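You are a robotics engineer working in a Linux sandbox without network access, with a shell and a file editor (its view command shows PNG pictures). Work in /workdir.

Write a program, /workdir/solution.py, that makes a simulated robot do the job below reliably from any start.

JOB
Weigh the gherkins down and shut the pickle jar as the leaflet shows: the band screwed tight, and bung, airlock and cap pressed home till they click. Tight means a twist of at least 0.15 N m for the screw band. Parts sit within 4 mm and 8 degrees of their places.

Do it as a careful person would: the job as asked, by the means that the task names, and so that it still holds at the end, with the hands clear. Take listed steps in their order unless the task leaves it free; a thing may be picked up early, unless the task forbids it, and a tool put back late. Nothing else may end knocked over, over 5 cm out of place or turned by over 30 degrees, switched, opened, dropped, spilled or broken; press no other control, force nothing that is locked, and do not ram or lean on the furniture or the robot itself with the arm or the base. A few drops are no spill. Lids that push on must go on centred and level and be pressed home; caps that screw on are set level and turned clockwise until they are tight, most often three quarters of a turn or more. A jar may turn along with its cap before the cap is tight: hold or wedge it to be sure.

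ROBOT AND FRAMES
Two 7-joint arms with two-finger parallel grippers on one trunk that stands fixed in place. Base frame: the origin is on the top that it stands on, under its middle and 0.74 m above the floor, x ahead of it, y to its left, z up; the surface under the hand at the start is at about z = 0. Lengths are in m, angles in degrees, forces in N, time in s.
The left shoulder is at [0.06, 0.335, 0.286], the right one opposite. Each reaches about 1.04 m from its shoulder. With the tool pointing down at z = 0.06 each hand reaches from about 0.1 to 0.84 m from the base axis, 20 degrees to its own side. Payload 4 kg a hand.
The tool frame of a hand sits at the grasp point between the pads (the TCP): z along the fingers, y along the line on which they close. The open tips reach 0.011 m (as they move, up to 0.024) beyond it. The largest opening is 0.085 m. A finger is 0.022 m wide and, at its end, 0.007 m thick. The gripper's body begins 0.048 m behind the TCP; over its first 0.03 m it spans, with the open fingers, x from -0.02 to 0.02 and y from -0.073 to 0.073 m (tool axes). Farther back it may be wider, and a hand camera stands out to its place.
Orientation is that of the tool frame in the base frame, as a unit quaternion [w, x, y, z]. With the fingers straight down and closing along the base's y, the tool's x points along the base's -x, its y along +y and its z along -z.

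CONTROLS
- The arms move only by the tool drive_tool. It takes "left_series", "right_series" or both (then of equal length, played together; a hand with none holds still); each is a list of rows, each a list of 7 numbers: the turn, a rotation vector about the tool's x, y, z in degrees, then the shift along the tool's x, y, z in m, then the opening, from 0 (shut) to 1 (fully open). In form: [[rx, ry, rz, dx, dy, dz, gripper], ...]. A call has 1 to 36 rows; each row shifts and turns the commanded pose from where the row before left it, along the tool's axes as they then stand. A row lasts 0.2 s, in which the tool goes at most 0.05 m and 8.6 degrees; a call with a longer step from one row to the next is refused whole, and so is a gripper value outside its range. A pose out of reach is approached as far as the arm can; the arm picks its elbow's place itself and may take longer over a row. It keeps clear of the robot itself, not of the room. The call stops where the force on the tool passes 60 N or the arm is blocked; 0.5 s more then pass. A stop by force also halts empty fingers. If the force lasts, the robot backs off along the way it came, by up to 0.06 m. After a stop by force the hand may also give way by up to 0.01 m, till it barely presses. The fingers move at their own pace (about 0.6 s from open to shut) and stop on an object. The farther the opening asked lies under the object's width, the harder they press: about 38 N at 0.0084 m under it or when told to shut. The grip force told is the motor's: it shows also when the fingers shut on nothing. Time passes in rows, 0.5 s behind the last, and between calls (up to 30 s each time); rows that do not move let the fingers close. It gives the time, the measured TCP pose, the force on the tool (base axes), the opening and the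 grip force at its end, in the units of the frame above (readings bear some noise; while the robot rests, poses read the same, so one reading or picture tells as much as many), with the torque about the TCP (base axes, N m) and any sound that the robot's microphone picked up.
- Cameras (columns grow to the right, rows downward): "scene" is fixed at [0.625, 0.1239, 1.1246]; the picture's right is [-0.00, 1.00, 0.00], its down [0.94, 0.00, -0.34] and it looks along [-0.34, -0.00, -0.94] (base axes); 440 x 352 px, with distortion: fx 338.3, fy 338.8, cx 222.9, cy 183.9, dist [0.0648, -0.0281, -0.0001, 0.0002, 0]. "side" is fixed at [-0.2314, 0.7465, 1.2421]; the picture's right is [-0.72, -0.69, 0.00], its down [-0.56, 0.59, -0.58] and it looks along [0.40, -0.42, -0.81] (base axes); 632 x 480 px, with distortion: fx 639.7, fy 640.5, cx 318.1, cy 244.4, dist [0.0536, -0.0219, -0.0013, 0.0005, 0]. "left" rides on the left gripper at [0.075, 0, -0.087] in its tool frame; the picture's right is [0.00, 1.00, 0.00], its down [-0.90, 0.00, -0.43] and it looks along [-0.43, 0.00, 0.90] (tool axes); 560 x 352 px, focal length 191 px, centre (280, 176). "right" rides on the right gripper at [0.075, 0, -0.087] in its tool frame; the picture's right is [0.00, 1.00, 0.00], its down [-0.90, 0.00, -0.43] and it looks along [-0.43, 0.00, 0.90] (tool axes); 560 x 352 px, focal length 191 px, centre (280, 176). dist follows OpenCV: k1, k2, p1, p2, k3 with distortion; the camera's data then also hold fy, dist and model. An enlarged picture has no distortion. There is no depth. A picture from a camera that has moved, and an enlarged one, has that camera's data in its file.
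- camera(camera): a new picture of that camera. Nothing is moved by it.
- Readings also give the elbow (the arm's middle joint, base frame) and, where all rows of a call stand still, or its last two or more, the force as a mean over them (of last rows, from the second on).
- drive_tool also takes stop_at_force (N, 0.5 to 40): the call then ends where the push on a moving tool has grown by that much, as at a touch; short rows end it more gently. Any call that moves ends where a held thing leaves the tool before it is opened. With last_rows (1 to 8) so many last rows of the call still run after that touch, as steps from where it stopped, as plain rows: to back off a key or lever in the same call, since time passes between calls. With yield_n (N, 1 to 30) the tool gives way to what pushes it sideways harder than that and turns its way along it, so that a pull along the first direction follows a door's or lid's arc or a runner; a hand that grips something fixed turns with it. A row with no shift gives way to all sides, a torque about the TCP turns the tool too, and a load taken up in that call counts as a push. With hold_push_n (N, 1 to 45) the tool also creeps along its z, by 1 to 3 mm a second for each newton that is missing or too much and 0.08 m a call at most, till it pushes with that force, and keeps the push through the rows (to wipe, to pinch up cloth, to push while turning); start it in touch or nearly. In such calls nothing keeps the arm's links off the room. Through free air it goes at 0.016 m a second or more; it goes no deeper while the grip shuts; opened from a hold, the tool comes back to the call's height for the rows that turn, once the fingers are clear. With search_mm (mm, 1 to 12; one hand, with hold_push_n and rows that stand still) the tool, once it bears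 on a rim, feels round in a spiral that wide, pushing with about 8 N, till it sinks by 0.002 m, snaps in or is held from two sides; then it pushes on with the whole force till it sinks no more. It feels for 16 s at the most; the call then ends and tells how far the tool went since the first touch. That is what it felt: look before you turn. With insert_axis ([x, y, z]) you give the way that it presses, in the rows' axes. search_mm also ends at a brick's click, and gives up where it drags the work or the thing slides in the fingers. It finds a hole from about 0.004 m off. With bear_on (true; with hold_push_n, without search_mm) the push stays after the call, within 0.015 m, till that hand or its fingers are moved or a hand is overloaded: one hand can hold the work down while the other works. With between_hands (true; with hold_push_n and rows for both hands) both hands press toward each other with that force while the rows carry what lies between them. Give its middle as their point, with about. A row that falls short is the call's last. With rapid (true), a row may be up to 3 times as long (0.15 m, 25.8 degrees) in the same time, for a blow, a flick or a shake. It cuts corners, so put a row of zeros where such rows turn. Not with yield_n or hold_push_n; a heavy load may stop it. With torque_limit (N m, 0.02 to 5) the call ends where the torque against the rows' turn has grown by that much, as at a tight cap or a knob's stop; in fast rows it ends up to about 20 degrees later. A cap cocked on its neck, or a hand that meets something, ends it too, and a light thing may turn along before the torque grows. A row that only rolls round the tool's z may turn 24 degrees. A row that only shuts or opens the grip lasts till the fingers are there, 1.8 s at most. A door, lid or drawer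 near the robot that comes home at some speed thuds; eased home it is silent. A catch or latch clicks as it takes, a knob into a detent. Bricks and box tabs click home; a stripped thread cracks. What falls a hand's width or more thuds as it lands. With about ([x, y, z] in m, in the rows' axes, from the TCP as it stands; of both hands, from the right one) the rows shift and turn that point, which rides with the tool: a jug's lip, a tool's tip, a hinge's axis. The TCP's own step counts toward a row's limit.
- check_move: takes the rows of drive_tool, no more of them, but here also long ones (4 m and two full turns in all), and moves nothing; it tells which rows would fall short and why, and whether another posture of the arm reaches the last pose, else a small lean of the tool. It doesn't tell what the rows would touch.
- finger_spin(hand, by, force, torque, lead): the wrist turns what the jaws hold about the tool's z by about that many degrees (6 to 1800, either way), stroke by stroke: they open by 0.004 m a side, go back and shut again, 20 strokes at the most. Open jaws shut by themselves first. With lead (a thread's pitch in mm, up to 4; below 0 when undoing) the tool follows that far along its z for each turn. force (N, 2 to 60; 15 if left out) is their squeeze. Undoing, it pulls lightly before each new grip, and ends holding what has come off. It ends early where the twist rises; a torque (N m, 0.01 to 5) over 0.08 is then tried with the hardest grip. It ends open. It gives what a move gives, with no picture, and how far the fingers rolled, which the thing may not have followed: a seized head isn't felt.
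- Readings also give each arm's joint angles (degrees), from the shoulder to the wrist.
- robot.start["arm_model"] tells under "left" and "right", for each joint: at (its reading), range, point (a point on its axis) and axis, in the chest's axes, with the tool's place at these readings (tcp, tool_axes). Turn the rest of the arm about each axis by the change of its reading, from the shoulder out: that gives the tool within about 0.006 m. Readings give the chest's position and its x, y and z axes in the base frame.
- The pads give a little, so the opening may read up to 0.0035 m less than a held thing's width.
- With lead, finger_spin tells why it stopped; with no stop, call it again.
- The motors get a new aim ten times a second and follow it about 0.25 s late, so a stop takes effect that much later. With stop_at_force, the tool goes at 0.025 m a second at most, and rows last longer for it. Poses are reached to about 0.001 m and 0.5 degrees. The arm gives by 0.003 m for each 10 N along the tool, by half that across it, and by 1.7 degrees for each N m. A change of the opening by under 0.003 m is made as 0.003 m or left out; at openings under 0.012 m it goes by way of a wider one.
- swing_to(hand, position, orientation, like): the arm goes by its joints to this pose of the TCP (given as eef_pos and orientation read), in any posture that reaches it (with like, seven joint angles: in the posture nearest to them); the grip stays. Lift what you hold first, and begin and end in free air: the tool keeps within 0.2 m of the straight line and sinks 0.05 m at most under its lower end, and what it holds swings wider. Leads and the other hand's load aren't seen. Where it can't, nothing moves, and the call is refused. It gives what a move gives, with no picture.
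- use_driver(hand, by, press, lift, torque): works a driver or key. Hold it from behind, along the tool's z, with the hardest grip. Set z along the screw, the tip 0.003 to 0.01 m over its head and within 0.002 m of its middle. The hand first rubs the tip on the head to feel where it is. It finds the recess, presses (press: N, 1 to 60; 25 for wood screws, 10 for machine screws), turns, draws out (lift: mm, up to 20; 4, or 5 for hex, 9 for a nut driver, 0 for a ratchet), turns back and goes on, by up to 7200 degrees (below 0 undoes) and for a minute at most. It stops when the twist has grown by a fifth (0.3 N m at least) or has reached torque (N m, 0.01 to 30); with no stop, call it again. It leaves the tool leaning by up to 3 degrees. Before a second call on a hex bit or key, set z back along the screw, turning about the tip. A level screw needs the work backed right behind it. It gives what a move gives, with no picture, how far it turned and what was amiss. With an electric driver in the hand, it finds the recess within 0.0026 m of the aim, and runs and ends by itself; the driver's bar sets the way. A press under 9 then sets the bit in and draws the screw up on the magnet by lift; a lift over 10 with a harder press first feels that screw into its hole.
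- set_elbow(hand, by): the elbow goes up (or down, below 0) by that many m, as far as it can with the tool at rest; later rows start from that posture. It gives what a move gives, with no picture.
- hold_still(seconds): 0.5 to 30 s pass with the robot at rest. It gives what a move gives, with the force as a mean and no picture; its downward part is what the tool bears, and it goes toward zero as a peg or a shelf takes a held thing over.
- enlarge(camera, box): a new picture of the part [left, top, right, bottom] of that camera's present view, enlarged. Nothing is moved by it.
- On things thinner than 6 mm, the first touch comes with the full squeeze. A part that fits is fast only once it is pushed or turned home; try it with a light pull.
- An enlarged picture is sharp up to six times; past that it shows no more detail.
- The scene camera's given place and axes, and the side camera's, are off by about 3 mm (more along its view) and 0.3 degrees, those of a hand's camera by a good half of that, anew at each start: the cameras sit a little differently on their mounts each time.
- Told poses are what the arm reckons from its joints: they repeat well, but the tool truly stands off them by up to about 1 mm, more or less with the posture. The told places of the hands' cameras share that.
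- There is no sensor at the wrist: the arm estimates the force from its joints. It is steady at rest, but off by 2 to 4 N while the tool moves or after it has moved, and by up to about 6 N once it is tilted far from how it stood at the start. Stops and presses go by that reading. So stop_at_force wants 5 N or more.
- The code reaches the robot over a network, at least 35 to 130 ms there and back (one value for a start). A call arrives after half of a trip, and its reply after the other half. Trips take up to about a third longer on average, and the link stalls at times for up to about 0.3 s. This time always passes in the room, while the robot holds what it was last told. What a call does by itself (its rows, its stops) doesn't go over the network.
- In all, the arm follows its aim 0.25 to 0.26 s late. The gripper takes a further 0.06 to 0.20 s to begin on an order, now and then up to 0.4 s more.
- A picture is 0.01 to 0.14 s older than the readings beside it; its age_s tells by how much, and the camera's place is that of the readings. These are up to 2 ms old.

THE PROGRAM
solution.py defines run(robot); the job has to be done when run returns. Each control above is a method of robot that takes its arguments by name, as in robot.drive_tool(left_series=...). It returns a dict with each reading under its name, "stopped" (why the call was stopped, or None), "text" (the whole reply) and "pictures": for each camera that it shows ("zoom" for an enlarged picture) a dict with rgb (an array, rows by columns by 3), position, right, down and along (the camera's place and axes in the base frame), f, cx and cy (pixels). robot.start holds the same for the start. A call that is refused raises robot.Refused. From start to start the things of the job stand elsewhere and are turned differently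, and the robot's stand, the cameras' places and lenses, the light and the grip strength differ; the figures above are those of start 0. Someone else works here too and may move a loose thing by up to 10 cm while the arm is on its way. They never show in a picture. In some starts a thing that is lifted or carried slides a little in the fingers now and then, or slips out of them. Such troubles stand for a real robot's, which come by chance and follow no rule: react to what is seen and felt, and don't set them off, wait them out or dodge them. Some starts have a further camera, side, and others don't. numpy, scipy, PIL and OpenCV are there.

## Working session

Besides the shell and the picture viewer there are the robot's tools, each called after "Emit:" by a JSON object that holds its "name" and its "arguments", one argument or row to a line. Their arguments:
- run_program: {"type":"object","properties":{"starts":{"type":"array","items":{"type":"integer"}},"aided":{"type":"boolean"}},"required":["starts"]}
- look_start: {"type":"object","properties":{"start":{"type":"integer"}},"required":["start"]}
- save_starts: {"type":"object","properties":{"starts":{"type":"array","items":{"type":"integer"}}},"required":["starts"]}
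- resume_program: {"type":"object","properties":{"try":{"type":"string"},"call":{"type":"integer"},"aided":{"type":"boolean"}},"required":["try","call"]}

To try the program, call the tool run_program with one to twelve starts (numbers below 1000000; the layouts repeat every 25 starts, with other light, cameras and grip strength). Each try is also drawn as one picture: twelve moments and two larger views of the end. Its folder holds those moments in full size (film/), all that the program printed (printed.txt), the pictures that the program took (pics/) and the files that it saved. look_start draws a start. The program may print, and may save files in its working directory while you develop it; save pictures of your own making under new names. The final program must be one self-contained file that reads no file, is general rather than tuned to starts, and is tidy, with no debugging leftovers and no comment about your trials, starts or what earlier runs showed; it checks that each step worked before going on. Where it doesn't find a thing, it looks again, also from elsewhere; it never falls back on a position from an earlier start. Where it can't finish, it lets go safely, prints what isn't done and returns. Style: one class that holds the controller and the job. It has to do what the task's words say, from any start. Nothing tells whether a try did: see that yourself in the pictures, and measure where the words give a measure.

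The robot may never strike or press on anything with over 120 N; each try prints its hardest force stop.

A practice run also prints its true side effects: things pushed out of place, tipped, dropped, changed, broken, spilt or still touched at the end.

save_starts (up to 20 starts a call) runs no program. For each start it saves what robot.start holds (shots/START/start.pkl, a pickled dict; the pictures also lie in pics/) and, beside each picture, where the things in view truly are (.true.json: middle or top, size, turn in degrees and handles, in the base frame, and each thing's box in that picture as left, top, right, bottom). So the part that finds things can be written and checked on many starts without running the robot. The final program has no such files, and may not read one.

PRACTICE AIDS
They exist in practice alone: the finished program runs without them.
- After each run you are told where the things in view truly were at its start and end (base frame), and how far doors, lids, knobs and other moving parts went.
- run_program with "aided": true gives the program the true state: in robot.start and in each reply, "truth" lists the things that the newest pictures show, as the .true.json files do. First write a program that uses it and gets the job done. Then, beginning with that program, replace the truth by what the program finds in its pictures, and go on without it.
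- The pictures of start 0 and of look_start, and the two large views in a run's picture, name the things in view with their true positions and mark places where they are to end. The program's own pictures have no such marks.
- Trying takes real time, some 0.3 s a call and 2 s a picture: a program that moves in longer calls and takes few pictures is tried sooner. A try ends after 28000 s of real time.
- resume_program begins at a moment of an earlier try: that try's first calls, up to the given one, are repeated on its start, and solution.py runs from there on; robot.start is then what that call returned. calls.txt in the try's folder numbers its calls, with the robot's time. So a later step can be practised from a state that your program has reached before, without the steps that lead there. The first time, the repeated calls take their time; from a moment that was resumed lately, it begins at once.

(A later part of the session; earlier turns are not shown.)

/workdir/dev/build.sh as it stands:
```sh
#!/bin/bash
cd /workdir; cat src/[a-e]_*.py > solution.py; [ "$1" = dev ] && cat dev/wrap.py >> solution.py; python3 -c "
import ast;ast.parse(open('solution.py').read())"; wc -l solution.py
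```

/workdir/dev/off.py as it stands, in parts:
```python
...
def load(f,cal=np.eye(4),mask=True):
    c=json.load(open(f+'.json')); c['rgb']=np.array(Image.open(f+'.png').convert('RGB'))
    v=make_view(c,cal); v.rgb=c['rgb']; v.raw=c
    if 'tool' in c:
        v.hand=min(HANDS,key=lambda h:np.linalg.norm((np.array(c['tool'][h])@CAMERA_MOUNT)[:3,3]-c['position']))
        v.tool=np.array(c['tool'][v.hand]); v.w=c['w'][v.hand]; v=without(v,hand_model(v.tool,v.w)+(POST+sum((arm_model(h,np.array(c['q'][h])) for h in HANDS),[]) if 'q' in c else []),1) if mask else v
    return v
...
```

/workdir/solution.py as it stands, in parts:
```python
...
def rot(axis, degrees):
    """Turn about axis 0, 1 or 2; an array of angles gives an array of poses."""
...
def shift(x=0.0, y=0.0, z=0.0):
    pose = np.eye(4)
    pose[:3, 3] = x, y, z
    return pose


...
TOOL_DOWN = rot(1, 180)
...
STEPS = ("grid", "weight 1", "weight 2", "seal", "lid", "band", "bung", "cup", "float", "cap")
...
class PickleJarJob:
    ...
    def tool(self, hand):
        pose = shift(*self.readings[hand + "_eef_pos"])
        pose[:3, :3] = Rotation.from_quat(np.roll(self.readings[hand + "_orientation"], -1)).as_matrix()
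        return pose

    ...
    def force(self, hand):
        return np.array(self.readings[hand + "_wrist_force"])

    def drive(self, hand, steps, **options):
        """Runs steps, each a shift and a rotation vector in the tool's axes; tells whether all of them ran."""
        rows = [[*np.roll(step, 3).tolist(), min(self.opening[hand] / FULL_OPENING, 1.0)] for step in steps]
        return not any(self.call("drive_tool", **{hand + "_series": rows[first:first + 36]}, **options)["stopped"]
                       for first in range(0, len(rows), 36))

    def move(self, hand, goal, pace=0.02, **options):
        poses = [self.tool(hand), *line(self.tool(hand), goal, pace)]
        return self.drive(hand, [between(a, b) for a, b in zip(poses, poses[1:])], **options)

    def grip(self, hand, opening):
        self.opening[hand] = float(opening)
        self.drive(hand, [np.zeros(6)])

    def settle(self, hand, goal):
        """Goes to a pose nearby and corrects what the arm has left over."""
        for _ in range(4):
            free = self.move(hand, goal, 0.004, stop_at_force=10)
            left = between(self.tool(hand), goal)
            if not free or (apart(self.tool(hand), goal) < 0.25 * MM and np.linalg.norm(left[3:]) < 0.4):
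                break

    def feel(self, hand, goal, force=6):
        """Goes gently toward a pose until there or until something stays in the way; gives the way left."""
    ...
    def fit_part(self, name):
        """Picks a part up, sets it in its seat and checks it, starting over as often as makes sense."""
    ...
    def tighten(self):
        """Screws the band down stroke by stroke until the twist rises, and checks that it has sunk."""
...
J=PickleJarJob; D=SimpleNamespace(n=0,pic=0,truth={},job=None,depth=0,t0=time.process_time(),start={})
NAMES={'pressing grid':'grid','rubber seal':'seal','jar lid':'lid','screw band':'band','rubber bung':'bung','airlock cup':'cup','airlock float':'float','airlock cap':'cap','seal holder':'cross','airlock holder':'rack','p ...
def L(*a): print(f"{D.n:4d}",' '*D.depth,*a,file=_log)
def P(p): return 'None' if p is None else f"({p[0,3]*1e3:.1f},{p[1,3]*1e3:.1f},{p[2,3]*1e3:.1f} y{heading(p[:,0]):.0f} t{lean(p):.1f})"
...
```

```bash
cd /workdir && cat runs/018_start0/printed.txt | cut -c1-200 | head -70; python3 -c "
import json
c=json.load(open('runs/021_start1/v351.json'))
for t in c['truth']: print(t)
"
```

```text
  386s right at [ 0.3794 -0.0488  0.2938] err [ 0.  -0.3  0.7] 0.3 F [0.0, -1.0, -1.0] M [0.28, -0.02, 0.05] w 0.0851 0.0 [ 14.  26. -17. 113.  66.  86.  37.] 
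  388s left at [0.3393 0.1017 0.3104] err [ 0.3 -0.3 -0.2] 0.0 F [-0.9, 0.2, 0.1] M [0.08, -0.35, -0.01] w 0.0255 0.0 [ -50.    8.   12.   98.   -2.   75. -127.] 
   > drive_tool ["stopped in row 20 (left hand): the force on the tool changed by as much as was asked; the commanded pose now lies on the row's line, as far along as the tool got"]
  392s left at [0.339  0.101  0.2758] err [ 0.  -1.  15.2] 0.1 F [-1.4, 0.2, 1.6] M [0.28, -0.07, 0.06] w 0.0255 0.3 [ -49.    9.   12.  102.   -2.   69. -127.] stopped in row 20 (left hand): the forc
  TRUE rubber bung [0.338, 0.101, 0.195] -33.0 4 [0.183, 0.207]
  TRUE airlock cup [0.339, 0.102, 0.221] -155.0 4 [0.188, 0.254]
  395s left at [0.3388 0.1009 0.2751] err [-0.2 -0.1 -0.7] 0.2 F [-2.9, 0.7, 10.4] M [0.17, -0.02, -0.05] w 0.026 1.4 [ -49.    9.   12.  103.   -2.   68. -127.] 
  TRUE rubber bung [0.338, 0.101, 0.195] -33.0 4 [0.183, 0.206]
  TRUE airlock cup [0.339, 0.102, 0.221] -156.0 4 [0.188, 0.253]
   > drive_tool ['heard: snap']
  397s left at [0.3387 0.1002 0.2715] err [-0.1 -0.7 -3.6] 0.4 F [-5.4, -1.6, 19.1] M [0.17, 0.24, 0.15] w 0.0264 3.4 [ -49.   10.   12.  103.   -2.   68. -126.] 
  TRUE rubber bung [0.338, 0.1, 0.192] -33.0 4 [0.18, 0.204]
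  TRUE airlock cup [0.339, 0.102, 0.217] -156.0 4 [0.184, 0.25]
  400s left at [0.338  0.099  0.2713] err [-0.7 -1.2 -0.2] 0.2 F [-7.8, -1.8, 29.8] M [0.16, 0.31, 0.09] w 0.0268 4.9 [ -49.   10.   11.  103.   -2.   68. -126.] 
  TRUE rubber bung [0.338, 0.1, 0.192] -33.0 2 [0.18, 0.203]
  TRUE airlock cup [0.338, 0.101, 0.217] -156.0 2 [0.185, 0.249]
  401s left at [0.3382 0.1019 0.3169] err [  0.2   2.9 -14.4] 0.7 F [-0.7, 0.6, 0.7] M [-0.04, -0.17, 0.04] w 0.0255 0.1 [ -49.    7.   11.   97.   -2.   76. -127.] 
  route right (np.float64(-0.0820653287151795), 0)
  405s right at [ 0.2417 -0.4201  0.4378] err [-0.1 -0.3  0.3] 0.5 F [0.6, -1.0, -0.7] M [-0.02, 0.22, 0.27] w 0.0851 0.1 [  6. -17. -21.  95.  -6. 100.  48.] 
  route left (np.float64(-0.01761698936292019), 0)
  408s left at [0.2422 0.4205 0.4368] err [ 0.4  0.7 -0.7] 0.5 F [0.2, -0.1, 0.3] M [-0.02, -0.08, -0.02] w 0.0255 0.1 [ -22.  -20.   29.   96.    9.  101. -144.] 
plan float left 9.2 [-63.  31.   0. 133.  15.  35.  12.] tilt 20 0.0032887632919088236
  route left (np.float64(0.0022051195985026686), 0.2)
  417s left at [0.1945 0.1479 0.1201] err [-0.6 -0.5  0.2] 0.3 F [0.4, 0.1, 1.6] M [-0.16, -0.2, 0.08] w 0.0851 0.1 [-71.  21.  10. 127.   6.  50.  21.] 
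  419s left at [0.1945 0.148  0.1199] err [ 0.   0.1 -0.2] 0.1 F [-0.3, 0.0, 1.4] M [-0.19, -0.23, 0.07] w 0.0323 0.0 [-71.  21.  10. 127.   6.  50.  21.] 
  422s left at [0.1943 0.1728 0.054 ] err [ 0.   0.5 -0.1] 0.2 F [-0.1, 0.2, 2.4] M [0.0, -0.18, 0.01] w 0.0323 0.0 [-69.  31.  10. 134.   8.  34.  20.] 
  424s left at [0.1944 0.1725 0.0542] err [ 0.1 -0.3  0.2] 0.0 F [-0.1, 0.5, 2.4] M [-0.08, -0.16, -0.02] w 0.0121 38.0 [-69.  31.  10. 134.   8.  34.  20.] 
  425s left at [0.1944 0.1729 0.0941] err [-0.   0.4 -0.1] 0.0 F [-0.8, 0.4, 0.0] M [-0.04, -0.25, -0.08] w 0.0121 37.8 [-69.  24.   9. 132.   8.  43.  21.] 
  route left (np.float64(0.004362692476517788), 0.3)
  428s left at [0.3402 0.0931 0.3178] err [ 0.1 -0.2  0.6] 0.1 F [-1.5, 1.5, 0.3] M [-0.22, -0.29, -0.03] w 0.0121 38.0 [-60.  22.  18.  82.   4.  95.  32.] 
watch 52.595059337585226 120
  route right (np.float64(-0.037177345494288916), 0)
  431s right at [ 0.4153 -0.0358  0.2686] err [-2.   1.  -1.3] 0.7 F [-0.6, -0.7, 0.6] M [0.29, -0.02, -0.06] w 0.0851 0.0 [ 14.  40. -14.  93.  60.  96.  39.] 
  TRUE airlock float [0.338, 0.1, 0.285] 15.0 0 [0.263, 0.307]
   > drive_tool ["stopped in row 25 (left hand): the force on the tool changed by as much as was asked; the commanded pose now lies on the row's line, as far along as the tool got"]
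  438s left at [0.3393 0.0914 0.274 ] err [-0.8 -1.9 22.8] 0.1 F [-1.5, 0.1, 2.5] M [-0.06, -0.3, 0.02] w 0.0121 37.9 [-59.  23.  17.  88.   4.  87.  31.] stopped in row 25 (left hand): the force on t
  TRUE airlock float [0.337, 0.099, 0.242] 15.0 0 [0.22, 0.264]
  TRUE airlock cup [0.338, 0.1, 0.217] -156.0 0 [0.186, 0.248]
  439s left at [0.3393 0.0924 0.274 ] err [0. 1. 0.] 0.0 F [-1.7, -0.4, 1.0] M [0.05, -0.33, 0.1] w 0.0205 0.3 [-59.  23.  17.  88.   4.  87.  31.] 
  440s left at [0.3397 0.0925 0.3143] err [0.4 0.1 0.3] 0.1 F [-1.6, -0.7, -0.1] M [0.11, -0.3, -0.09] w 0.0205 0.0 [-59.  21.  17.  83.   5.  94.  32.] 
  TRUE airlock float [0.337, 0.099, 0.235] 15.0 0 [0.213, 0.257]
  route right (np.float64(-0.036699459148781255), 0)
  445s right at [ 0.2406 -0.4203  0.4377] err [-1.2 -0.5  0.2] 0.5 F [0.0, -1.2, 0.2] M [0.1, 0.09, 0.0] w 0.0851 0.2 [  6. -17. -21.  96.  -6. 100.  50.] 
  route left (np.float64(-0.013651298126778868), 0)
  448s left at [0.2411 0.4204 0.4361] err [-0.7  0.6 -1.4] 0.4 F [0.7, -0.1, -0.5] M [0.23, 0.07, -0.04] w 0.0205 0.0 [-28. -21.  32.  96.  11. 102.  12.] 
plan cap left 3.3 [-65.  35.   0. 127.   3.  28.   5.] tilt 10 0.0062592815803888605
  route left (np.float64(0.006756754039217303), 0.25)
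  452s left at [0.188  0.0713 0.0969] err [-0.6  1.4 -0.9] 0.5 F [-1.6, -0.6, 1.0] M [0.0, -0.38, 0.01] w 0.0851 0.1 [-65.  25.   0. 123.   2.  42.   7.] 
  453s left at [0.1881 0.0713 0.0973] err [0.1 0.  0.4] 0.1 F [-1.7, -0.7, 0.9] M [0.14, -0.38, 0.04] w 0.0625 0.0 [-65.  25.   0. 123.   2.  42.   7.] 
  457s left at [0.1852 0.0809 0.0283] err [ 0.1 -0.6 -0.5] 0.2 F [-1.7, -0.1, 1.1] M [-0.06, -0.49, 0.11] w 0.0625 0.0 [-66.  34.   2. 128.   1.  28.   8.] 
  458s left at [0.1853 0.0808 0.0284] err [ 0.1 -0.1  0.1] 0.0 F [-1.8, -0.2, 1.1] M [-0.05, -0.43, 0.12] w 0.0407 37.7 [-66.  34.   2. 128.   1.  28.   8.] 
  460s left at [0.1857 0.0807 0.0688] err [ 0.4 -0.1  0.4] 0.3 F [-0.4, 0.0, -0.6] M [-0.08, -0.1, -0.13] w 0.0407 37.5 [-66.  28.   1. 127.   1.  35.   8.] 
  route left (np.float64(0.007007999786026179), 0.3)
  463s left at [0.3401 0.0974 0.2948] err [-1.  -0.   0.4] 0.3 F [-1.8, 1.1, 0.1] M [-0.1, -0.4, -0.01] w 0.0407 37.6 [-51.  16.  14.  91.  -2.  83.   8.] 
watch 57.636088591489035 105
  route right (np.float64(-0.044197346663460715), 0)
  466s right at [ 0.3783 -0.0523  0.2687] err [-0.7  0.4 -1.2] 0.2 F [0.9, -1.5, 0.1] M [0.28, -0.01, 0.09] w 0.0851 0.1 [ 14.  30. -18. 115.  67.  86.  33.] 
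  TRUE airlock cap [0.337, 0.1, 0.278] -60.0 0 [0.266, 0.289]
   > drive_tool ["stopped in row 16 (left hand): the force on the tool changed by as much as was asked; the commanded pose now lies on the row's line, as far along as the tool got"]
  471s left at [0.3414 0.0967 0.2695] err [ 0.3 -0.7 11.1] 0.3 F [-1.0, 0.0, 2.3] M [0.19, -0.16, 0.02] w 0.0407 37.5 [-50.  17.  14.  94.  -3.  79.   9.] stopped in row 16 (left hand): the force on t
  TRUE airlock cup [0.338, 0.1, 0.217] -156.0 0 [0.186, 0.248]
  TRUE airlock cap [0.338, 0.1, 0.252] -60.0 0 [0.241, 0.264]
  TRUE airlock cap [0.338, 0.1, 0.253] -60.0 0 [0.241, 0.264]
  472s left at [0.3412 0.097  0.2695] err [-0.2  0.3  0. ] 0.0 F [-1.0, -0.1, 1.4] M [0.04, -0.15, -0.03] w 0.0488 0.0 [-50.  17.  14.  94.  -3.  79.   9.] 
  473s left at [0.3409 0.0975 0.3101] err [-0.3  0.5  0.6] 0.2 F [-1.4, 0.4, 0.1] M [0.09, -0.21, -0.12] w 0.0488 0.0 [-50.  16.  13.  89.  -2.  86.   9.] 
  TRUE airlock cap [0.338, 0.1, 0.252] -60.0 0 [0.241, 0.264]
  475s left at [0.3409 0.0975 0.3092] err [ 0.   0.  -0.9] 0.1 F [-1.5, 0.3, 0.1] M [-0.01, -0.24, -0.05] w 0.0 28.7 [-50.  16.  13.  89.  -2.  86.   9.] 
   > drive_tool ["stopped in row 13 (left hand): the force on the tool changed by as much as was asked; the commanded pose now lies on the row's line, as far along as the tool got"]
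  479s left at [0.3418 0.0964 0.289 ] err [ 0.9 -1.1 29.8] 0.1 F [-0.6, 0.3, 1.5] M [-0.01, -0.1, 0.08] w 0.0 27.8 [-50.  17.  13.  91.  -2.  82.   9.] stopped in row 13 (left hand): the force on the 
  TRUE airlock cap [0.339, 0.1, 0.252] -60.0 1 [0.24, 0.264]
{'name': 'pressing grid', 'centre': [0.343, 0.002, 0.144], 'size': [0.094, 0.094, 0.036], 'yaw': -122.0, 'tilt': 0, 'foot_top_z': [0.126, 0.162]}
{'name': 'marble weight', 'centre': [0.338, -0.025, 0.146], 'size': [0.037, 0.089, 0.032], 'yaw': -102.0, 'tilt': 0, 'foot_top_z': [0.13, 0.162]}
{'name': 'marble weight', 'centre': [0.348, 0.03, 0.146], 'size': [0.037, 0.089, 0.032], 'yaw': 79.0, 'tilt': 0, 'foot_top_z': [0.13, 0.162]}
{'name': 'rubber seal', 'centre': [0.343, 0.0, 0.174], 'size': [0.122, 0.122, 0.004], 'yaw': 122.0, 'tilt': 0, 'foot_top_z': [0.172, 0.177]}
{'name': 'jar lid', 'centre': [0.343, 0.001, 0.18], 'size': [0.122, 0.122, 0.025], 'yaw': -105.0, 'tilt': 0, 'foot_top_z': [0.167, 0.192]}
{'name': 'airlock float', 'centre': [0.457, 0.359, 0.022], 'size': [0.021, 0.021, 0.044], 'yaw': -6.0, 'tilt': 0, 'foot_top_z': [0.0, 0.044]}
{'name': 'screw band', 'centre': [0.342, 0.0, 0.181], 'size': [0.148, 0.132, 0.046], 'yaw': -25.0, 'tilt': 0, 'foot_top_z': [0.158, 0.204]}
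{'name': 'rubber bung', 'centre': [0.343, 0.001, 0.191], 'size': [0.028, 0.028, 0.022], 'yaw': 114.0, 'tilt': 0, 'foot_top_z': [0.18, 0.202]}
{'name': 'airlock cup', 'centre': [0.194, 0.069, 0.018], 'size': [0.041, 0.041, 0.062], 'yaw': 154.0, 'tilt': 84, 'foot_top_z': [-0.011, 0.047]}
{'name': 'airlock cap', 'centre': [0.309, 0.267, 0.012], 'size': [0.042, 0.042, 0.023], 'yaw': -12.0, 'tilt': 0, 'foot_top_z': [0.0, 0.023]}
{'name': 'pickle jar', 'centre': [0.342, 0.0, 0.088], 'size': [0.14, 0.14, 0.175], 'yaw': -106.0, 'tilt': 0, 'foot_top_z': [0.0, 0.175]}
{'name': 'airlock holder', 'centre': [0.43, 0.17, 0.01], 'size': [0.12, 0.056, 0.02], 'yaw': -90.0, 'tilt': 0, 'foot_top_z': [0.0, 0.02]}
{'name': 'seal holder', 'centre': [0.27, -0.161, 0.006], 'size': [0.14, 0.14, 0.012], 'yaw': -69.0, 'tilt': 0, 'foot_top_z': [0.0, 0.012]}
{'name': 'leaflet', 'centre': [0.683, -0.024, 0.133], 'size': [0.42, 0.193, 0.265], 'yaw': -87.0, 'tilt': 0, 'foot_top_z': [0.0, 0.265]}
```

```bash
cd /workdir && cat runs/014_start0/printed.txt | cut -c1-170 | head -36; sed -n 70,90p runs/018_start0/printed.txt | cut -c1-170; grep -h "lid" runs/01[3-8]_start0/printed.txt | head -5 | cut -c1-150; head -5 runs/021_start1/calls.txt; sed -n 333,337p runs/021_start1/calls.txt | cut -c1-200
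```

```text
  306s left at [0.3399 0.0992 0.2313] err [-0.3 -0.2 -0.7] 0.0 F [-0.9, 0.4, 1.4] M [-0.06, -0.24, 0.04] w 0.0279 38.0 [-32.  13.  -9. 107.   2.  60.   4.] 
  TRUE rubber bung [0.34, 0.099, 0.204] -46.0 1 [0.193, 0.215]
['stopped', 'text', 't', "left joints allow a turn about the tool's z of", 'chest position', 'chest axes', 'truth', 'pictures']
  308s left at [0.3402 0.099  0.2287] err [ 0.  -0.4  0.7] 0.0 F [-0.9, 0.0, 1.4] M [0.01, -0.16, -0.03] w 0.0279 38.0 [-32.  13.  -9. 107.   2.  60.   4.] 
  TRUE rubber bung [0.341, 0.099, 0.201] -46.0 1 [0.19, 0.213]
  TRUE rubber bung [0.34, 0.099, 0.201] -46.0 1 [0.19, 0.213]
['stopped', 'text', 't', "left joints allow a turn about the tool's z of", 'chest position', 'chest axes', 'truth', 'pictures']
  309s left at [0.3406 0.0996 0.2267] err [0.4 0.2 0.7] 0.2 F [-0.5, -0.6, 1.3] M [-0.15, -0.26, 0.05] w 0.0279 37.6 [-32.  13.  -9. 108.   2.  59.   4.] 
  TRUE rubber bung [0.341, 0.099, 0.199] -46.0 1 [0.188, 0.21]
['stopped', 'text', 't', "left joints allow a turn about the tool's z of", 'chest position', 'chest axes', 'truth', 'pictures']
  310s left at [0.3407 0.0992 0.2226] err [ 0.5 -0.2 -1.4] 0.0 F [0.3, -1.4, 0.7] M [-0.04, -0.33, 0.17] w 0.0279 38.0 [-32.  13.  -9. 108.   2.  59.   4.] 
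  TRUE rubber bung [0.341, 0.099, 0.195] -46.0 1 [0.184, 0.206]
['stopped', 'text', 't', "left joints allow a turn about the tool's z of", 'chest position', 'chest axes', 'truth', 'pictures']
  311s left at [0.3399 0.0995 0.2225] err [-0.3  0.1  0.5] 0.1 F [1.0, 0.6, 0.7] M [0.09, -0.14, 0.05] w 0.0279 37.6 [-32.  13.  -9. 108.   2.  58.   3.] 
  TRUE rubber bung [0.34, 0.099, 0.195] -46.0 1 [0.184, 0.207]
['stopped', 'text', 't', "left joints allow a turn about the tool's z of", 'chest position', 'chest axes', 'truth', 'pictures']
  313s left at [0.3402 0.0996 0.2197] err [ 0.   0.2 -0.3] 0.0 F [0.5, 0.3, 1.5] M [-0.12, -0.31, -0.03] w 0.0279 37.6 [-32.  14.  -9. 109.   2.  58.   4.] 
  TRUE rubber bung [0.34, 0.099, 0.192] -46.0 1 [0.181, 0.204]
['stopped', 'text', 't', "left joints allow a turn about the tool's z of", 'chest position', 'chest axes', 'truth', 'pictures']
  314s left at [0.3403 0.0995 0.2193] err [0.1 0.1 1.3] 0.0 F [0.1, 1.2, 3.1] M [-0.1, -0.2, 0.0] w 0.0279 37.4 [-32.  14.  -9. 109.   2.  58.   3.] 
  TRUE rubber bung [0.34, 0.099, 0.192] -46.0 1 [0.18, 0.203]
['stopped', 'text', 't', "left joints allow a turn about the tool's z of", 'chest position', 'chest axes', 'truth', 'pictures']
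  315s left at [0.3399 0.0995 0.2189] err [-0.3  0.1  2.9] 0.3 F [-1.7, 2.2, 10.7] M [0.01, -0.2, 0.03] w 0.0279 37.8 [-32.  14.  -9. 109.   2.  58.   3.] 
  TRUE rubber bung [0.341, 0.099, 0.192] -46.0 1 [0.18, 0.203]
['stopped', 'text', 't', "left joints allow a turn about the tool's z of", 'chest position', 'chest axes', 'truth', 'pictures']
  317s left at [0.34   0.0994 0.2187] err [-0.2  0.   4.7] 0.2 F [-4.2, 4.5, 21.5] M [0.01, -0.16, 0.01] w 0.0279 37.9 [-32.  14.  -9. 109.   2.  58.   3.] 
  TRUE rubber bung [0.341, 0.099, 0.191] -46.0 0 [0.18, 0.202]
['stopped', 'text', 't', "left joints allow a turn about the tool's z of", 'chest position', 'chest axes', 'truth', 'pictures']
  318s left at [0.3409 0.0985 0.2161] err [ 0.7 -0.9  4.1] 0.3 F [-4.0, 3.8, 29.4] M [-0.01, -0.24, 0.06] w 0.0279 38.3 [-32.  14.  -9. 109.   2.  57.   3.] 
  TRUE rubber bung [0.341, 0.099, 0.191] -46.0 0 [0.18, 0.202]
['stopped', 'text', 't', "left joints allow a turn about the tool's z of", 'chest position', 'chest axes', 'truth', 'pictures']
  320s left at [0.341  0.0985 0.2159] err [ 0.8 -0.9  5.9] 0.3 F [-4.7, 3.8, 39.5] M [0.05, -0.31, 0.09] w 0.0279 37.8 [-32.  14.  -9. 109.   2.  57.   3.] 
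  TRUE rubber bung [0.341, 0.099, 0.191] -46.0 0 [0.18, 0.202]
['stopped', 'text', 't', "left joints allow a turn about the tool's z of", 'chest position', 'chest axes', 'truth', 'pictures']
t: 320.2
left_eef_pos: [0.341, 0.0985, 0.2159]
  TRUE airlock cap [0.339, 0.1, 0.252] -60.0 1 [0.24, 0.264]
  481s left at [0.342  0.0964 0.2873] err [ 0.2  0.  -1.7] 0.5 F [0.3, -0.4, 10.8] M [-0.19, -0.14, 0.0] w 0.0 28.0 [-50.  16.  13.  92.  -2.  82.   9.] 
  TRUE airlock cap [0.338, 0.1, 0.252] -60.0 3 [0.239, 0.265]
   > drive_tool ['heard: snap']
  484s left at [0.3416 0.0962 0.2871] err [-0.4 -0.2 -0.2] 0.5 F [-0.4, -0.2, 21.0] M [-0.17, -0.2, 0.05] w 0.0 28.3 [-50.  16.  13.  92.  -2.  81.   9.] 
  TRUE airlock cap [0.338, 0.1, 0.251] -60.0 1 [0.239, 0.263]
  486s left at [0.3416 0.0961 0.2869] err [ 0.  -0.1 -0.2] 0.5 F [-0.2, -0.9, 30.0] M [-0.22, -0.32, 0.05] w 0.0 27.8 [-50.  16.  13.  93.  -2.  80.   9.] 
  TRUE airlock cap [0.339, 0.099, 0.251] -60.0 2 [0.239, 0.263]
  488s left at [0.3408 0.0974 0.332 ] err [ -0.8   1.3 -14.9] 1.3 F [-0.5, 0.2, -0.2] M [-0.08, -0.15, -0.1] w 0.0 28.8 [-49.  15.  12.  86.  -2.  90.   8.] 
  TRUE airlock float [0.338, 0.099, 0.235] 15.0 0 [0.213, 0.257]
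  TRUE rubber bung [0.338, 0.1, 0.192] -32.0 0 [0.18, 0.203]
  TRUE airlock cup [0.338, 0.1, 0.217] -155.0 0 [0.185, 0.248]
  TRUE airlock cap [0.338, 0.1, 0.251] -60.0 0 [0.239, 0.263]
1 6.5 s swing_to
2 7.3 s drive_tool
3 15.0 s swing_to
4 15.8 s drive_tool
5 19.1 s swing_to
333 508.1 s drive_tool
334 509.3 s drive_tool
335 511.0 s drive_tool
336 512.2 s drive_tool
337 513.1 s swing_to
```

```bash
cd /workdir && cat > dev/exp.sh <<'E'
#!/bin/bash
# exp.sh statefile [experiment.py] : dev build that restores a saved job state; without experiment it goes on with the job
cd /workdir; dev/build.sh dev >/dev/null
python3 - "$1" >> solution.py <<'P'
import sys,base64,re
print("STATE=%r"%base64.b64encode(open(sys.argv[1],'rb').read()))
print('''
import base64
def restore(robot):
    j=J(robot); vars(j).update(pickle.loads(base64.b64decode(STATE))); D.job=j
    for k in [k for k in j.readings if 0]: pass
    return j
def truth(j,*ks,cam='scene'):
    r=j.robot.camera(camera=cam); D.n+=1
    for t in r['truth']:
        if NAMES[t['name']] in ks: print('  T',NAMES[t['name']],t['centre'],t['yaw'],t['tilt'],t['foot_top_z'])
def run(robot):
    job=restore(robot)
    def work():
        for name in STEPS:
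            if name in job.done: continue
            if name not in job.built: job.fit_part(name)
            if name=='band': job.tighten()
            job.done.append(name)
    job.work=work
    try: job.run()
    except Exception: traceback.print_exc(file=_log); print(traceback.format_exc()[-500:])
    L('END',job.done,'t',job.readings['t'],'cpu',time.process_time()-D.t0)
''')
P
[ -n "$2" ] && cat "$2" >> solution.py; python3 -c "import ast;ast.parse(open('solution.py').read())"
E
chmod +x dev/exp.sh; cat > tmp/e1.py <<'E'
def run(robot):
    j=restore(robot); h='left'; j.held=None; j.loose.pop('bung',None)
    def S(t): print(t,P(j.tool(h)),j.force(h),'clicks',j.clicks); truth(j,'bung','lid',cam=h)
    j.grip(h,0.0)
    A=shift(0.3427,0.0013,0.2265)@rot(2,-45-180)@TOOL_DOWN
    j.settle(h,shift(z=0.012)@A); S('above')
    j.feel(h,shift(z=-0.004)@A); S('feel')
    for f in(10,20,35,45):
        j.drive(h,np.zeros((8,6)),hold_push_n=f); S(f)
        if j.clicks: return
    for i in range(2): j.move(h,shift(z=0.012)@A,0.01)
    j.move(h,shift(z=-0.006)@A,0.01); S('plain')
    if j.clicks: return
    for i in range(2): j.move(h,shift(z=0.012)@A,0.01)
    j.feel(h,shift(z=-0.004)@A)
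    for k in range(4):
        j.drive(h,[[0,0,0,0,0,2]]*8,hold_push_n=20); S('twist')
        if j.clicks: return
E
dev/exp.sh runs/021_start1/state307.pkl tmp/e1.py
```

```text
(no output)
```

Emit:
{"name": "resume_program", "arguments": {
  "try": "021_start1",
  "call": 335,
  "aided": true
}}

```text
start 1: the program ran to its end; ended at 547 s after 33 calls; force stops 0; side effects: pj bung is still touched; picture: runs/022_start1/film.png
truly, at the start (base frame, m): pressing grid middle [0.312, 0.506, 0.018], turned -46.0 degrees; marble weight middle [0.524, 0.259, 0.016], turned 73.0 degrees; marble weight middle [0.189, 0.209, 0.016], turned 34.0 degrees; rubber seal middle [0.224, -0.184, 0.009], turned 79.0 degrees; jar lid middle [0.487, -0.096, 0.013], turned -89.0 degrees; airlock float middle [0.457, 0.359, 0.022], turned -6.0 degrees; screw band middle [0.454, -0.404, 0.023], turned -33.0 degrees; rubber bung middle [0.507, 0.099, 0.011], turned 124.0 degrees; airlock cup middle [0.194, 0.069, 0.018], turned 154.0 degrees; airlock cap middle [0.309, 0.267, 0.012], turned -12.0 degrees; pickle jar middle [0.34, 0.0, 0.088], turned -90.0 degrees; airlock holder middle [0.43, 0.17, 0.01], turned -90.0 degrees; seal holder middle [0.27, -0.162, 0.006], turned -69.0 degrees; leaflet middle [0.683, -0.024, 0.133], turned -87.0 degrees
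truly, at the end (base frame, m): pressing grid middle [0.343, 0.002, 0.144], turned -122.0 degrees; rubber seal middle [0.343, 0.0, 0.174], turned 122.0 degrees; jar lid middle [0.343, 0.001, 0.18], turned -105.0 degrees; airlock float middle [0.457, 0.359, 0.022], turned -6.0 degrees; screw band middle [0.342, 0.0, 0.181], turned -25.0 degrees; rubber bung middle [0.344, 0.0, 0.191], turned 107.0 degrees; airlock cup middle [0.194, 0.069, 0.018], turned 154.0 degrees; airlock cap middle [0.309, 0.267, 0.012], turned -12.0 degrees; pickle jar middle [0.342, 0.0, 0.088], turned -106.0 degrees; seal holder middle [0.27, -0.161, 0.006], turned -69.0 degrees; airlock holder middle [0.43, 0.17, 0.01], turned -90.0 degrees; leaflet middle [0.683, -0.024, 0.133], turned -87.0 degrees
above (342.1,1.0,237.9 y-45 t179.7) [0.7 0.6 0.9] clicks 0
  T lid [0.343, 0.001, 0.18] -105.0 0 [0.167, 0.192]
  T bung [0.343, 0.001, 0.191] 114.0 0 [0.18, 0.202]
feel (342.6,1.2,226.3 y-45 t179.7) [-0.7  0.8  0.2] clicks 0
  T lid [0.343, 0.001, 0.18] -105.0 0 [0.167, 0.192]
  T bung [0.343, 0.001, 0.191] 114.0 0 [0.18, 0.203]
10 (342.7,1.1,226.2 y-45 t179.7) [-2.5  3.3  9.6] clicks 0
  T lid [0.343, 0.001, 0.18] -105.0 0 [0.167, 0.192]
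  T bung [0.343, 0.001, 0.191] 114.0 0 [0.18, 0.202]
20 (342.8,1.0,226.2 y-45 t179.7) [-4.2  5.4 18.9] clicks 0
  T lid [0.343, 0.001, 0.18] -105.0 0 [0.167, 0.192]
  T bung [0.343, 0.001, 0.191] 114.0 0 [0.18, 0.202]
35 (342.7,0.7,226.1 y-45 t179.6) [-6.3  7.3 35.3] clicks 0
  T lid [0.343, 0.001, 0.18] -105.0 0 [0.167, 0.192]
  T bung [0.343, 0.0, 0.191] 114.0 0 [0.18, 0.202]
45 (343.0,0.4,226.1 y-45 t179.5) [-8.   9.3 44.8] clicks 0
  T lid [0.343, 0.001, 0.18] -105.0 0 [0.167, 0.192]
  T bung [0.343, 0.0, 0.191] 114.0 0 [0.18, 0.202]
plain (342.3,2.5,226.3 y-45 t179.7) [-3.2  3.9 10.8] clicks 0
  T lid [0.343, 0.001, 0.18] -105.0 0 [0.167, 0.192]
  T bung [0.344, 0.0, 0.191] 114.0 0 [0.18, 0.202]
twist (342.7,-0.4,226.3 y-61 t179.9) [-3.   3.9 19.5] clicks 0
  T lid [0.343, 0.001, 0.18] -105.0 0 [0.167, 0.192]
  T bung [0.344, 0.0, 0.191] 112.0 0 [0.18, 0.202]
twist (342.0,-1.4,226.5 y-77 t179.8) [-4.2  2.  21.1] clicks 0
  T lid [0.343, 0.001, 0.18] -105.0 0 [0.167, 0.192]
  T bung [0.344, 0.0, 0.191] 110.0 0 [0.18, 0.202]
twist (341.3,-1.7,226.3 y-93 t179.7) [-4.8 -0.5 18.9] clicks 0
  T lid [0.343, 0.001, 0.18] -105.0 0 [0.167, 0.192]
  T bung [0.344, 0.0, 0.191] 108.0 0 [0.18, 0.202]
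twist (340.6,-1.7,226.5 y-109 t179.9) [-5.3  0.4 18.3] clicks 0
  T lid [0.343, 0.001, 0.18] -105.0 0 [0.167, 0.192]
  T bung [0.344, 0.0, 0.191] 107.0 0 [0.18, 0.202]
```

```bash
cd /workdir && python3 - <<'E'
import json,glob
for f in ['021_start0/v358','021_start0/v361','021_start0/v369','021_start0/v385','021_start1/v324','021_start1/v327','021_start1/v351']:
    c=json.load(open('runs/'+f+'.json'))
    print(f,[(t['name'][-6:],t['centre'],t['yaw'],t['tilt'],t['foot_top_z']) for t in c['truth'] if t['name'] in('jar lid','rubber bung','pickle jar','screw band','rubber seal')])
E
ls runs/014_start0 runs/015_start0 runs/016_start0 runs/016_start0/pics | head -50; grep -h "truth" runs/014_start0/printed.txt | tail -1 | cut -c1-1500; tail -25 runs/014_start0/printed.txt | cut -c1-1200
```

```text
021_start0/v358 [('r seal', [0.338, 0.101, 0.174], 170.0, 0, [0.172, 0.177]), ('ar lid', [0.337, 0.101, 0.18], -163.0, 0, [0.167, 0.192]), ('w band', [0.338, 0.101, 0.181], 42.0, 0, [0.158, 0.204]), ('r bung', [0.293, 0.146, 0.233], -37.0, 3, [0.221, 0.245]), ('le jar', [0.338, 0.101, 0.088], -99.0, 0, [0.0, 0.175])]
021_start0/v361 [('r seal', [0.338, 0.101, 0.174], 170.0, 0, [0.172, 0.177]), ('ar lid', [0.337, 0.101, 0.18], -163.0, 0, [0.167, 0.192]), ('w band', [0.338, 0.101, 0.181], 42.0, 0, [0.158, 0.204]), ('r bung', [0.342, 0.098, 0.233], -37.0, 3, [0.221, 0.245]), ('le jar', [0.338, 0.101, 0.088], -99.0, 0, [0.0, 0.175])]
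021_start0/v369 [('r seal', [0.338, 0.101, 0.174], 170.0, 0, [0.172, 0.177]), ('ar lid', [0.337, 0.101, 0.18], -163.0, 0, [0.167, 0.192]), ('w band', [0.338, 0.101, 0.181], 42.0, 0, [0.158, 0.204]), ('r bung', [0.342, 0.099, 0.235], -36.0, 3, [0.224, 0.247]), ('le jar', [0.338, 0.101, 0.088], -99.0, 0, [0.0, 0.175])]
021_start0/v385 [('r seal', [0.338, 0.101, 0.174], 170.0, 0, [0.172, 0.177]), ('ar lid', [0.337, 0.101, 0.18], -163.0, 0, [0.167, 0.192]), ('w band', [0.338, 0.101, 0.181], 42.0, 0, [0.158, 0.204]), ('r bung', [0.34, 0.1, 0.231], -33.0, 4, [0.219, 0.243]), ('le jar', [0.338, 0.101, 0.088], -99.0, 0, [0.0, 0.175])]
021_start1/v324 [('r seal', [0.343, 0.0, 0.174], 122.0, 0, [0.172, 0.177]), ('ar lid', [0.343, 0.001, 0.18], -105.0, 0, [0.167, 0.192]), ('w band', [0.342, 0.0, 0.181], -25.0, 0, [0.158, 0.204]), ('r bung', [0.313, 0.062, 0.23], 113.0, 0, [0.219, 0.241]), ('le jar', [0.342, 0.0, 0.088], -106.0, 0, [0.0, 0.175])]
021_start1/v327 [('r seal', [0.343, 0.0, 0.174], 122.0, 0, [0.172, 0.177]), ('ar lid', [0.343, 0.001, 0.18], -105.0, 0, [0.167, 0.192]), ('w band', [0.342, 0.0, 0.181], -25.0, 0, [0.158, 0.204]), ('r bung', [0.34, 0.002, 0.226], 113.0, 0, [0.215, 0.237]), ('le jar', [0.342, 0.0, 0.088], -106.0, 0, [0.0, 0.175])]
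021_start1/v351 [('r seal', [0.343, 0.0, 0.174], 122.0, 0, [0.172, 0.177]), ('ar lid', [0.343, 0.001, 0.18], -105.0, 0, [0.167, 0.192]), ('w band', [0.342, 0.0, 0.181], -25.0, 0, [0.158, 0.204]), ('r bung', [0.343, 0.001, 0.191], 114.0, 0, [0.18, 0.202]), ('le jar', [0.342, 0.0, 0.088], -106.0, 0, [0.0, 0.175])]
runs/014_start0:
calls.txt
film
film.png
pics
printed.txt
solution.py

runs/015_start0:
calls.txt
film
film.png
pics
printed.txt
solution.py

runs/016_start0:
b_s1.json
b_s1.png
calls.txt
cup_a.json
cup_a.png
cup_h.json
cup_h.png
cup_h0.json
cup_h0.png
cup_s1.json
cup_s1.png
film
film.png
pics
printed.txt
solution.py

runs/016_start0/pics:
259_zoom.json
259_zoom.png
262_scene.json
262_scene.png
263_side.json
263_side.png
265_scene.json
265_scene.png
266_side.json
266_side.png
273_scene.json
273_scene.png
274_side.json
274_side.png
276_scene.json
['stopped', 'text', 't', "left joints allow a turn about the tool's z of", 'chest position', 'chest axes', 'truth', 'pictures']
  TRUE rubber bung [0.341, 0.099, 0.191] -46.0 0 [0.18, 0.202]
['stopped', 'text', 't', "left joints allow a turn about the tool's z of", 'chest position', 'chest axes', 'truth', 'pictures']
  320s left at [0.341  0.0985 0.2159] err [ 0.8 -0.9  5.9] 0.3 F [-4.7, 3.8, 39.5] M [0.05, -0.31, 0.09] w 0.0279 37.8 [-32.  14.  -9. 109.   2.  57.   3.] 
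  TRUE rubber bung [0.341, 0.099, 0.191] -46.0 0 [0.18, 0.202]
['stopped', 'text', 't', "left joints allow a turn about the tool's z of", 'chest position', 'chest axes', 'truth', 'pictures']
t: 320.2
left_eef_pos: [0.341, 0.0985, 0.2159]
left_orientation: [0.003, 0.924, -0.384, 0.002]
left_wrist_force: [-4.7, 3.8, 39.5]
left_wrist_torque: [0.05, -0.31, 0.09]
left_opening: 0.0279
left_gripper_force: 37.8
left_joint angles: [31.6, 13.8, -9.2, 109.0, 2.3, 57.0, 3.4]
left_elbow: [0.1481, 0.283, 0.6949]
right_eef_pos: [0.3854, 0.0216, 0.2273]
right_orientation: [-0.266, 0.732, -0.425, -0.462]
right_wrist_force: [0.5, -0.7, 0.0]
right_wrist_torque: [0.32, 0.43, 0.02]
right_opening: 0.0851
right_gripper_force: 0.0
right_joint angles: [20.8, 41.3, 11.8, 99.7, -65.5, 86.4, -35.4]
right_elbow: [0.3219, -0.236, 0.6009]
left joints allow a turn about the tool's z of: [240.0, -260.0]
chest position: [-0.0001, 0.0001, 0.2857]
chest axes: [[1.0, 0.0, 0.0005], [0.0, 1.0, 0.0001], [-0.0005, -0.0001, 1.0]]
```

```bash
cd /workdir && n=$(grep -n "fit_part bung" runs/021_start0/log.txt | head -1 | cut -d: -f1); sed -n "$((n+90)),\$p" runs/021_start0/log.txt | grep -v "   f v\|swing\|   c " | grep "= \|{\|STOP\|>>" | cut -c1-150 | head -50; grep -A28 "{ twist" runs/021_start1/log.txt | tail -42 | cut -c1-130
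```

```text
 413        . drive l (340.3,98.6,224.0 y-45 t179.2) F [0.8 0.3 1.1] w26.0 STOP Mz-0.02
 414        . drive l (340.5,99.8,216.3 y-45 t179.3) F [-0.7  0.5  3.2] w25.5 STOP Mz0.04
 415        . drive l (340.2,99.4,216.2 y-45 t179.3) F [-0.6  0.   2.4] w25.5 STOP Mz-0.03
 415    = feel left -> 0.003589 (338.7,101.1,181.6 y-15 t0.2)
 415   = lower bung -> True 
 417   { press left bung
 424    = feel left -> 0.0008774 
 428   = press left bung -> False 
 432    = sight -> True (339.7,98.9,0.0 y-0 t0.0)T(338,101,88 f0 y-99 t0)
 435    = sight -> True (339.8,99.0,0.0 y-0 t0.0)T(338,101,88 f0 y-99 t0)
 435   = inspect left bung -> None T(301,119,194 f180 y159 t170)
 435   { search bung .
 256       . drive r (384.6,43.5,217.2 y45 t179.7) F [-3.5 -2.9 -0.6] w12.0  Mz0.15
 257       . drive r (390.2,37.0,217.0 y37 t179.7) F [-3.9 -1.8  1. ] w12.0  Mz0.11
 258       . drive r (394.7,29.8,216.8 y29 t179.7) F [-3.4 -0.8 -0.1] w12.0  Mz-0.06
 259       . drive r (398.5,22.0,216.8 y21 t179.7) F [-4.9 -1.1 -0.6] w12.0  Mz0.01
 260       . drive r (400.8,13.5,216.6 y13 t179.6) F [-2.4 -0.4 -0.7] w12.0  Mz0.05
 261       . drive r (402.2,5.0,216.3 y5 t179.6) F [-2.7  0.3 -2.1] w12.0  Mz-0.01
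 262       . drive r (402.3,-3.8,216.4 y-3 t179.6) F [-3.   0.2 -3.9] w12.0  Mz-0.03
 263       . drive r (401.1,-12.3,216.3 y-11 t179.6) F [-3.9  0.  -1.8] w12.0  Mz-0.12
 264       . drive r (399.0,-20.3,216.0 y-19 t179.6) F [-2.7  1.8 -0.3] w12.0  Mz-0.02
 265       . drive r (395.6,-28.6,216.1 y-27 t179.7) F [-3.4  3.1  0.2] w12.0  Mz0.02
 266       . drive r (391.2,-35.8,215.7 y-35 t179.7) F [-4.6  4.5 -1. ] w12.0  Mz-0.13
 267       . drive r (385.6,-42.7,215.8 y-43 t179.7) F [-2.   1.6 -0.9] w12.0  Mz0.16
--
 280   { twist right 230
 281       . drive r (373.1,-53.9,215.0 y121 t179.9) F [0.2 1.2 0.2] w12.0  Mz-0.02
 282       . drive r (364.9,-57.9,214.9 y113 t179.9) F [-1.6 -1.1  0.4] w12.0  Mz0.10
 283       . drive r (356.9,-60.8,214.7 y105 t179.9) F [-4.  -0.9  1.3] w12.0  Mz0.21
 284       . drive r (348.2,-62.4,214.7 y97 t179.9) F [-1.6  0.4  1.4] w12.0  Mz0.23
 285       . drive r (339.7,-63.0,214.7 y89 t179.9) F [-2.7 -0.1  0.6] w12.0  Mz0.22
 286       . drive r (331.0,-62.4,214.3 y81 t179.9) F [-2.9  0.2  1.7] w12.0  Mz0.20
 287       . drive r (322.6,-60.4,214.1 y73 t179.9) F [-3.9 -0.6  1.5] w12.0  Mz0.30
 288       . drive r (314.5,-57.4,214.1 y65 t179.9) F [-4.3 -0.3  3. ] w12.0  Mz0.33
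 289       . drive r (306.9,-53.3,213.9 y57 t179.7) F [-5.  -1.8  1.3] w12.0  Mz0.30
 290       . drive r (299.8,-48.1,213.8 y49 t179.8) F [-3.3 -0.7  3.6] w12.0  Mz0.15
 291       . drive r (293.5,-42.1,213.7 y41 t179.8) F [-4.8 -1.4  1.6] w12.0  Mz0.27
 292       . drive r (288.1,-34.9,213.5 y33 t179.9) F [-5.9 -2.2  5.3] w12.0  Mz0.21
 293       . drive r (283.6,-27.1,213.6 y25 t179.9) F [-5.5  1.1  0.4] w12.0  Mz0.10
 294       . drive r (280.4,-18.9,213.2 y17 t179.9) F [-4.2 -0.5  4.7] w12.0  Mz0.06
 295       . drive r (278.5,-10.2,213.2 y9 t179.9) F [-4.8  1.1  2.2] w12.0  Mz0.03
 296       . drive r (277.7,-1.7,212.9 y1 t179.9) F [-5.6  1.   2.6] w12.0  Mz0.15
 297       . drive r (277.9,6.6,212.7 y-7 t179.9) F [-5.   1.4  2.3] w12.0  Mz0.31
 298       . drive r (281.6,14.7,212.8 y-14 t179.9) F [-0.4  2.7  1.7] w12.4  Mz0.49
 299       . drive r (284.2,22.1,212.8 y-22 t179.8) F [-1.9 -0.6  5.6] w12.4  Mz0.50
 300       . drive r (285.4,26.2,212.6 y-26 t179.7) F [-2.7  0.   4.3] w12.4  Mz0.73
 301       . drive r (285.4,26.1,212.6 y-26 t179.7) F [-1.4  2.4  3.5] w12.0  Mz0.31
 301   = twist right -> (154.3,True) 
 302      . drive r (285.2,24.5,212.0 y-26 t179.7) F [-0.4 -0.7  1.4] w23.9  Mz0.01
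 303      . drive r (284.3,24.6,262.1 y-26 t179.6) F [-0.8  0.5  0.5] w23.9  Mz0.02
 304       . drive r (284.7,24.2,261.7 y-26 t179.7) F [-0.1  0.   0.7] w85.1  Mz0.02
 305       . swing r (285.8,-0.9,240.7 y-26 t179.7) F [0.  1.  0.8] w85.1  [ 55  16   0 100   0  63  81]
 307       f v307 (2, 2, 2, 2, 2, 3) su 0.88 [ 1.4  0.  -2.6  0.  -0.5  0.4]
 307   = inspect right band -> (342.9,-0.6,158.2 y155 t0.5) T(342,0,181 f158 y-25 t0)
```

```bash
cd /workdir && grep -n "w 0.01[0-9]\|w 0.02[0-9]" runs/013_start0/printed.txt | cut -c1-150 | tail -12; grep "TRUE" runs/013_start0/printed.txt | tail -5 | cut -c1-100; cat > tmp/e1.py <<'E'
def run(robot):
    j=restore(robot); h='left'; j.held=None; j.loose.pop('bung',None); j.opening[h]=0.025
    def S(t,tr=False):
        print(t,P(j.tool(h)),j.force(h),'w%.1f'%(j.readings['left_opening']*1e3),j.readings['left_gripper_force'],'clicks',j.clicks)
        if tr: truth(j,'bung',cam=h)
    S('start',1)
    j.grip(h,0.02); S('squeezed',1)
    A=shift(0.342,0.001,0.2375)@rot(2,-45-180)@TOOL_DOWN
    j.move(h,A,0.005); S('above',1)
    for k in range(1,9):
        j.move(h,A@rot(2,k*15)); S(k*15,k%4==0)
    for k in range(1,9):
        j.move(h,A@rot(2,-k*15)); S(-k*15,k%4==0)
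E
dev/exp.sh runs/021_start1/state307.pkl tmp/e1.py
```

```text
1:  273s right at [0.3997 0.1263 0.2107] err [ 0.2 -0.5 -0.5] 0.2 F [-0.7, -0.4, -0.7] M [-0.19, 0.06, 0.22] w 0.0299 0.2 [ 59.  43. -15.  61.  12.  8
2:  274s right at [0.3996 0.1245 0.2591] err [-0.1 -1.8 -1.6] 1.4 F [0.4, -0.3, -0.9] M [-0.08, 0.11, 0.06] w 0.0299 0.2 [ 59.  41. -15.  56.  12.  89
12:  295s left at [0.485  0.1578 0.0389] err [ 0.2 -0.4  1.3] 0.1 F [-1.2, -0.5, 3.0] M [0.06, -0.21, -0.07] w 0.0161 37.9 [-22.  41.   1. 104.  -1.  
13:  296s left at [0.4849 0.1584 0.0779] err [-0.1  0.6 -1. ] 0.1 F [-0.2, 1.2, -0.5] M [-0.04, -0.22, 0.03] w 0.0161 37.8 [-22.  36.   1. 102.  -1.  
15:  299s left at [0.3401 0.0993 0.2492] err [-0.3 -0.  -0.7] 0.2 F [-0.4, 1.1, 1.5] M [-0.18, -0.09, 0.05] w 0.0161 38.0 [-32.  12.  -9. 105.   2.  6
21:  308s left at [0.3404 0.0991 0.2188] err [-0.  -0.2  2.9] 0.3 F [-1.2, 0.4, 1.5] M [-0.1, -0.29, 0.06] w 0.0279 37.7 [-32.  14.  -9. 109.   3.  58
23:  311s left at [0.3405 0.0989 0.2187] err [ 0.1 -0.2 -0.1] 0.3 F [-2.7, 1.6, 9.8] M [-0.07, -0.3, 0.07] w 0.0279 37.9 [-32.  13.  -9. 109.   3.  57
25:  314s left at [0.3405 0.0988 0.2187] err [ 0.  -0.1  0. ] 0.2 F [-4.7, 3.5, 20.6] M [-0.02, -0.21, 0.06] w 0.0279 37.8 [-32.  13.  -9. 109.   3.  
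27:  316s left at [0.3411 0.0984 0.2161] err [ 0.6 -0.4 -2.6] 0.3 F [-3.9, 3.4, 28.7] M [0.06, -0.06, -0.01] w 0.0279 38.1 [-32.  14.  -9. 110.   3.  
  TRUE rubber bung [0.341, 0.099, 0.192] -46.0 0 [0.18, 0.203]
  TRUE rubber bung [0.341, 0.099, 0.191] -46.0 0 [0.18, 0.203]
  TRUE rubber bung [0.341, 0.099, 0.191] -46.0 0 [0.18, 0.202]
  TRUE rubber bung [0.341, 0.099, 0.191] -46.0 0 [0.18, 0.202]
  TRUE rubber bung [0.341, 0.099, 0.191] -46.0 0 [0.18, 0.202]
```

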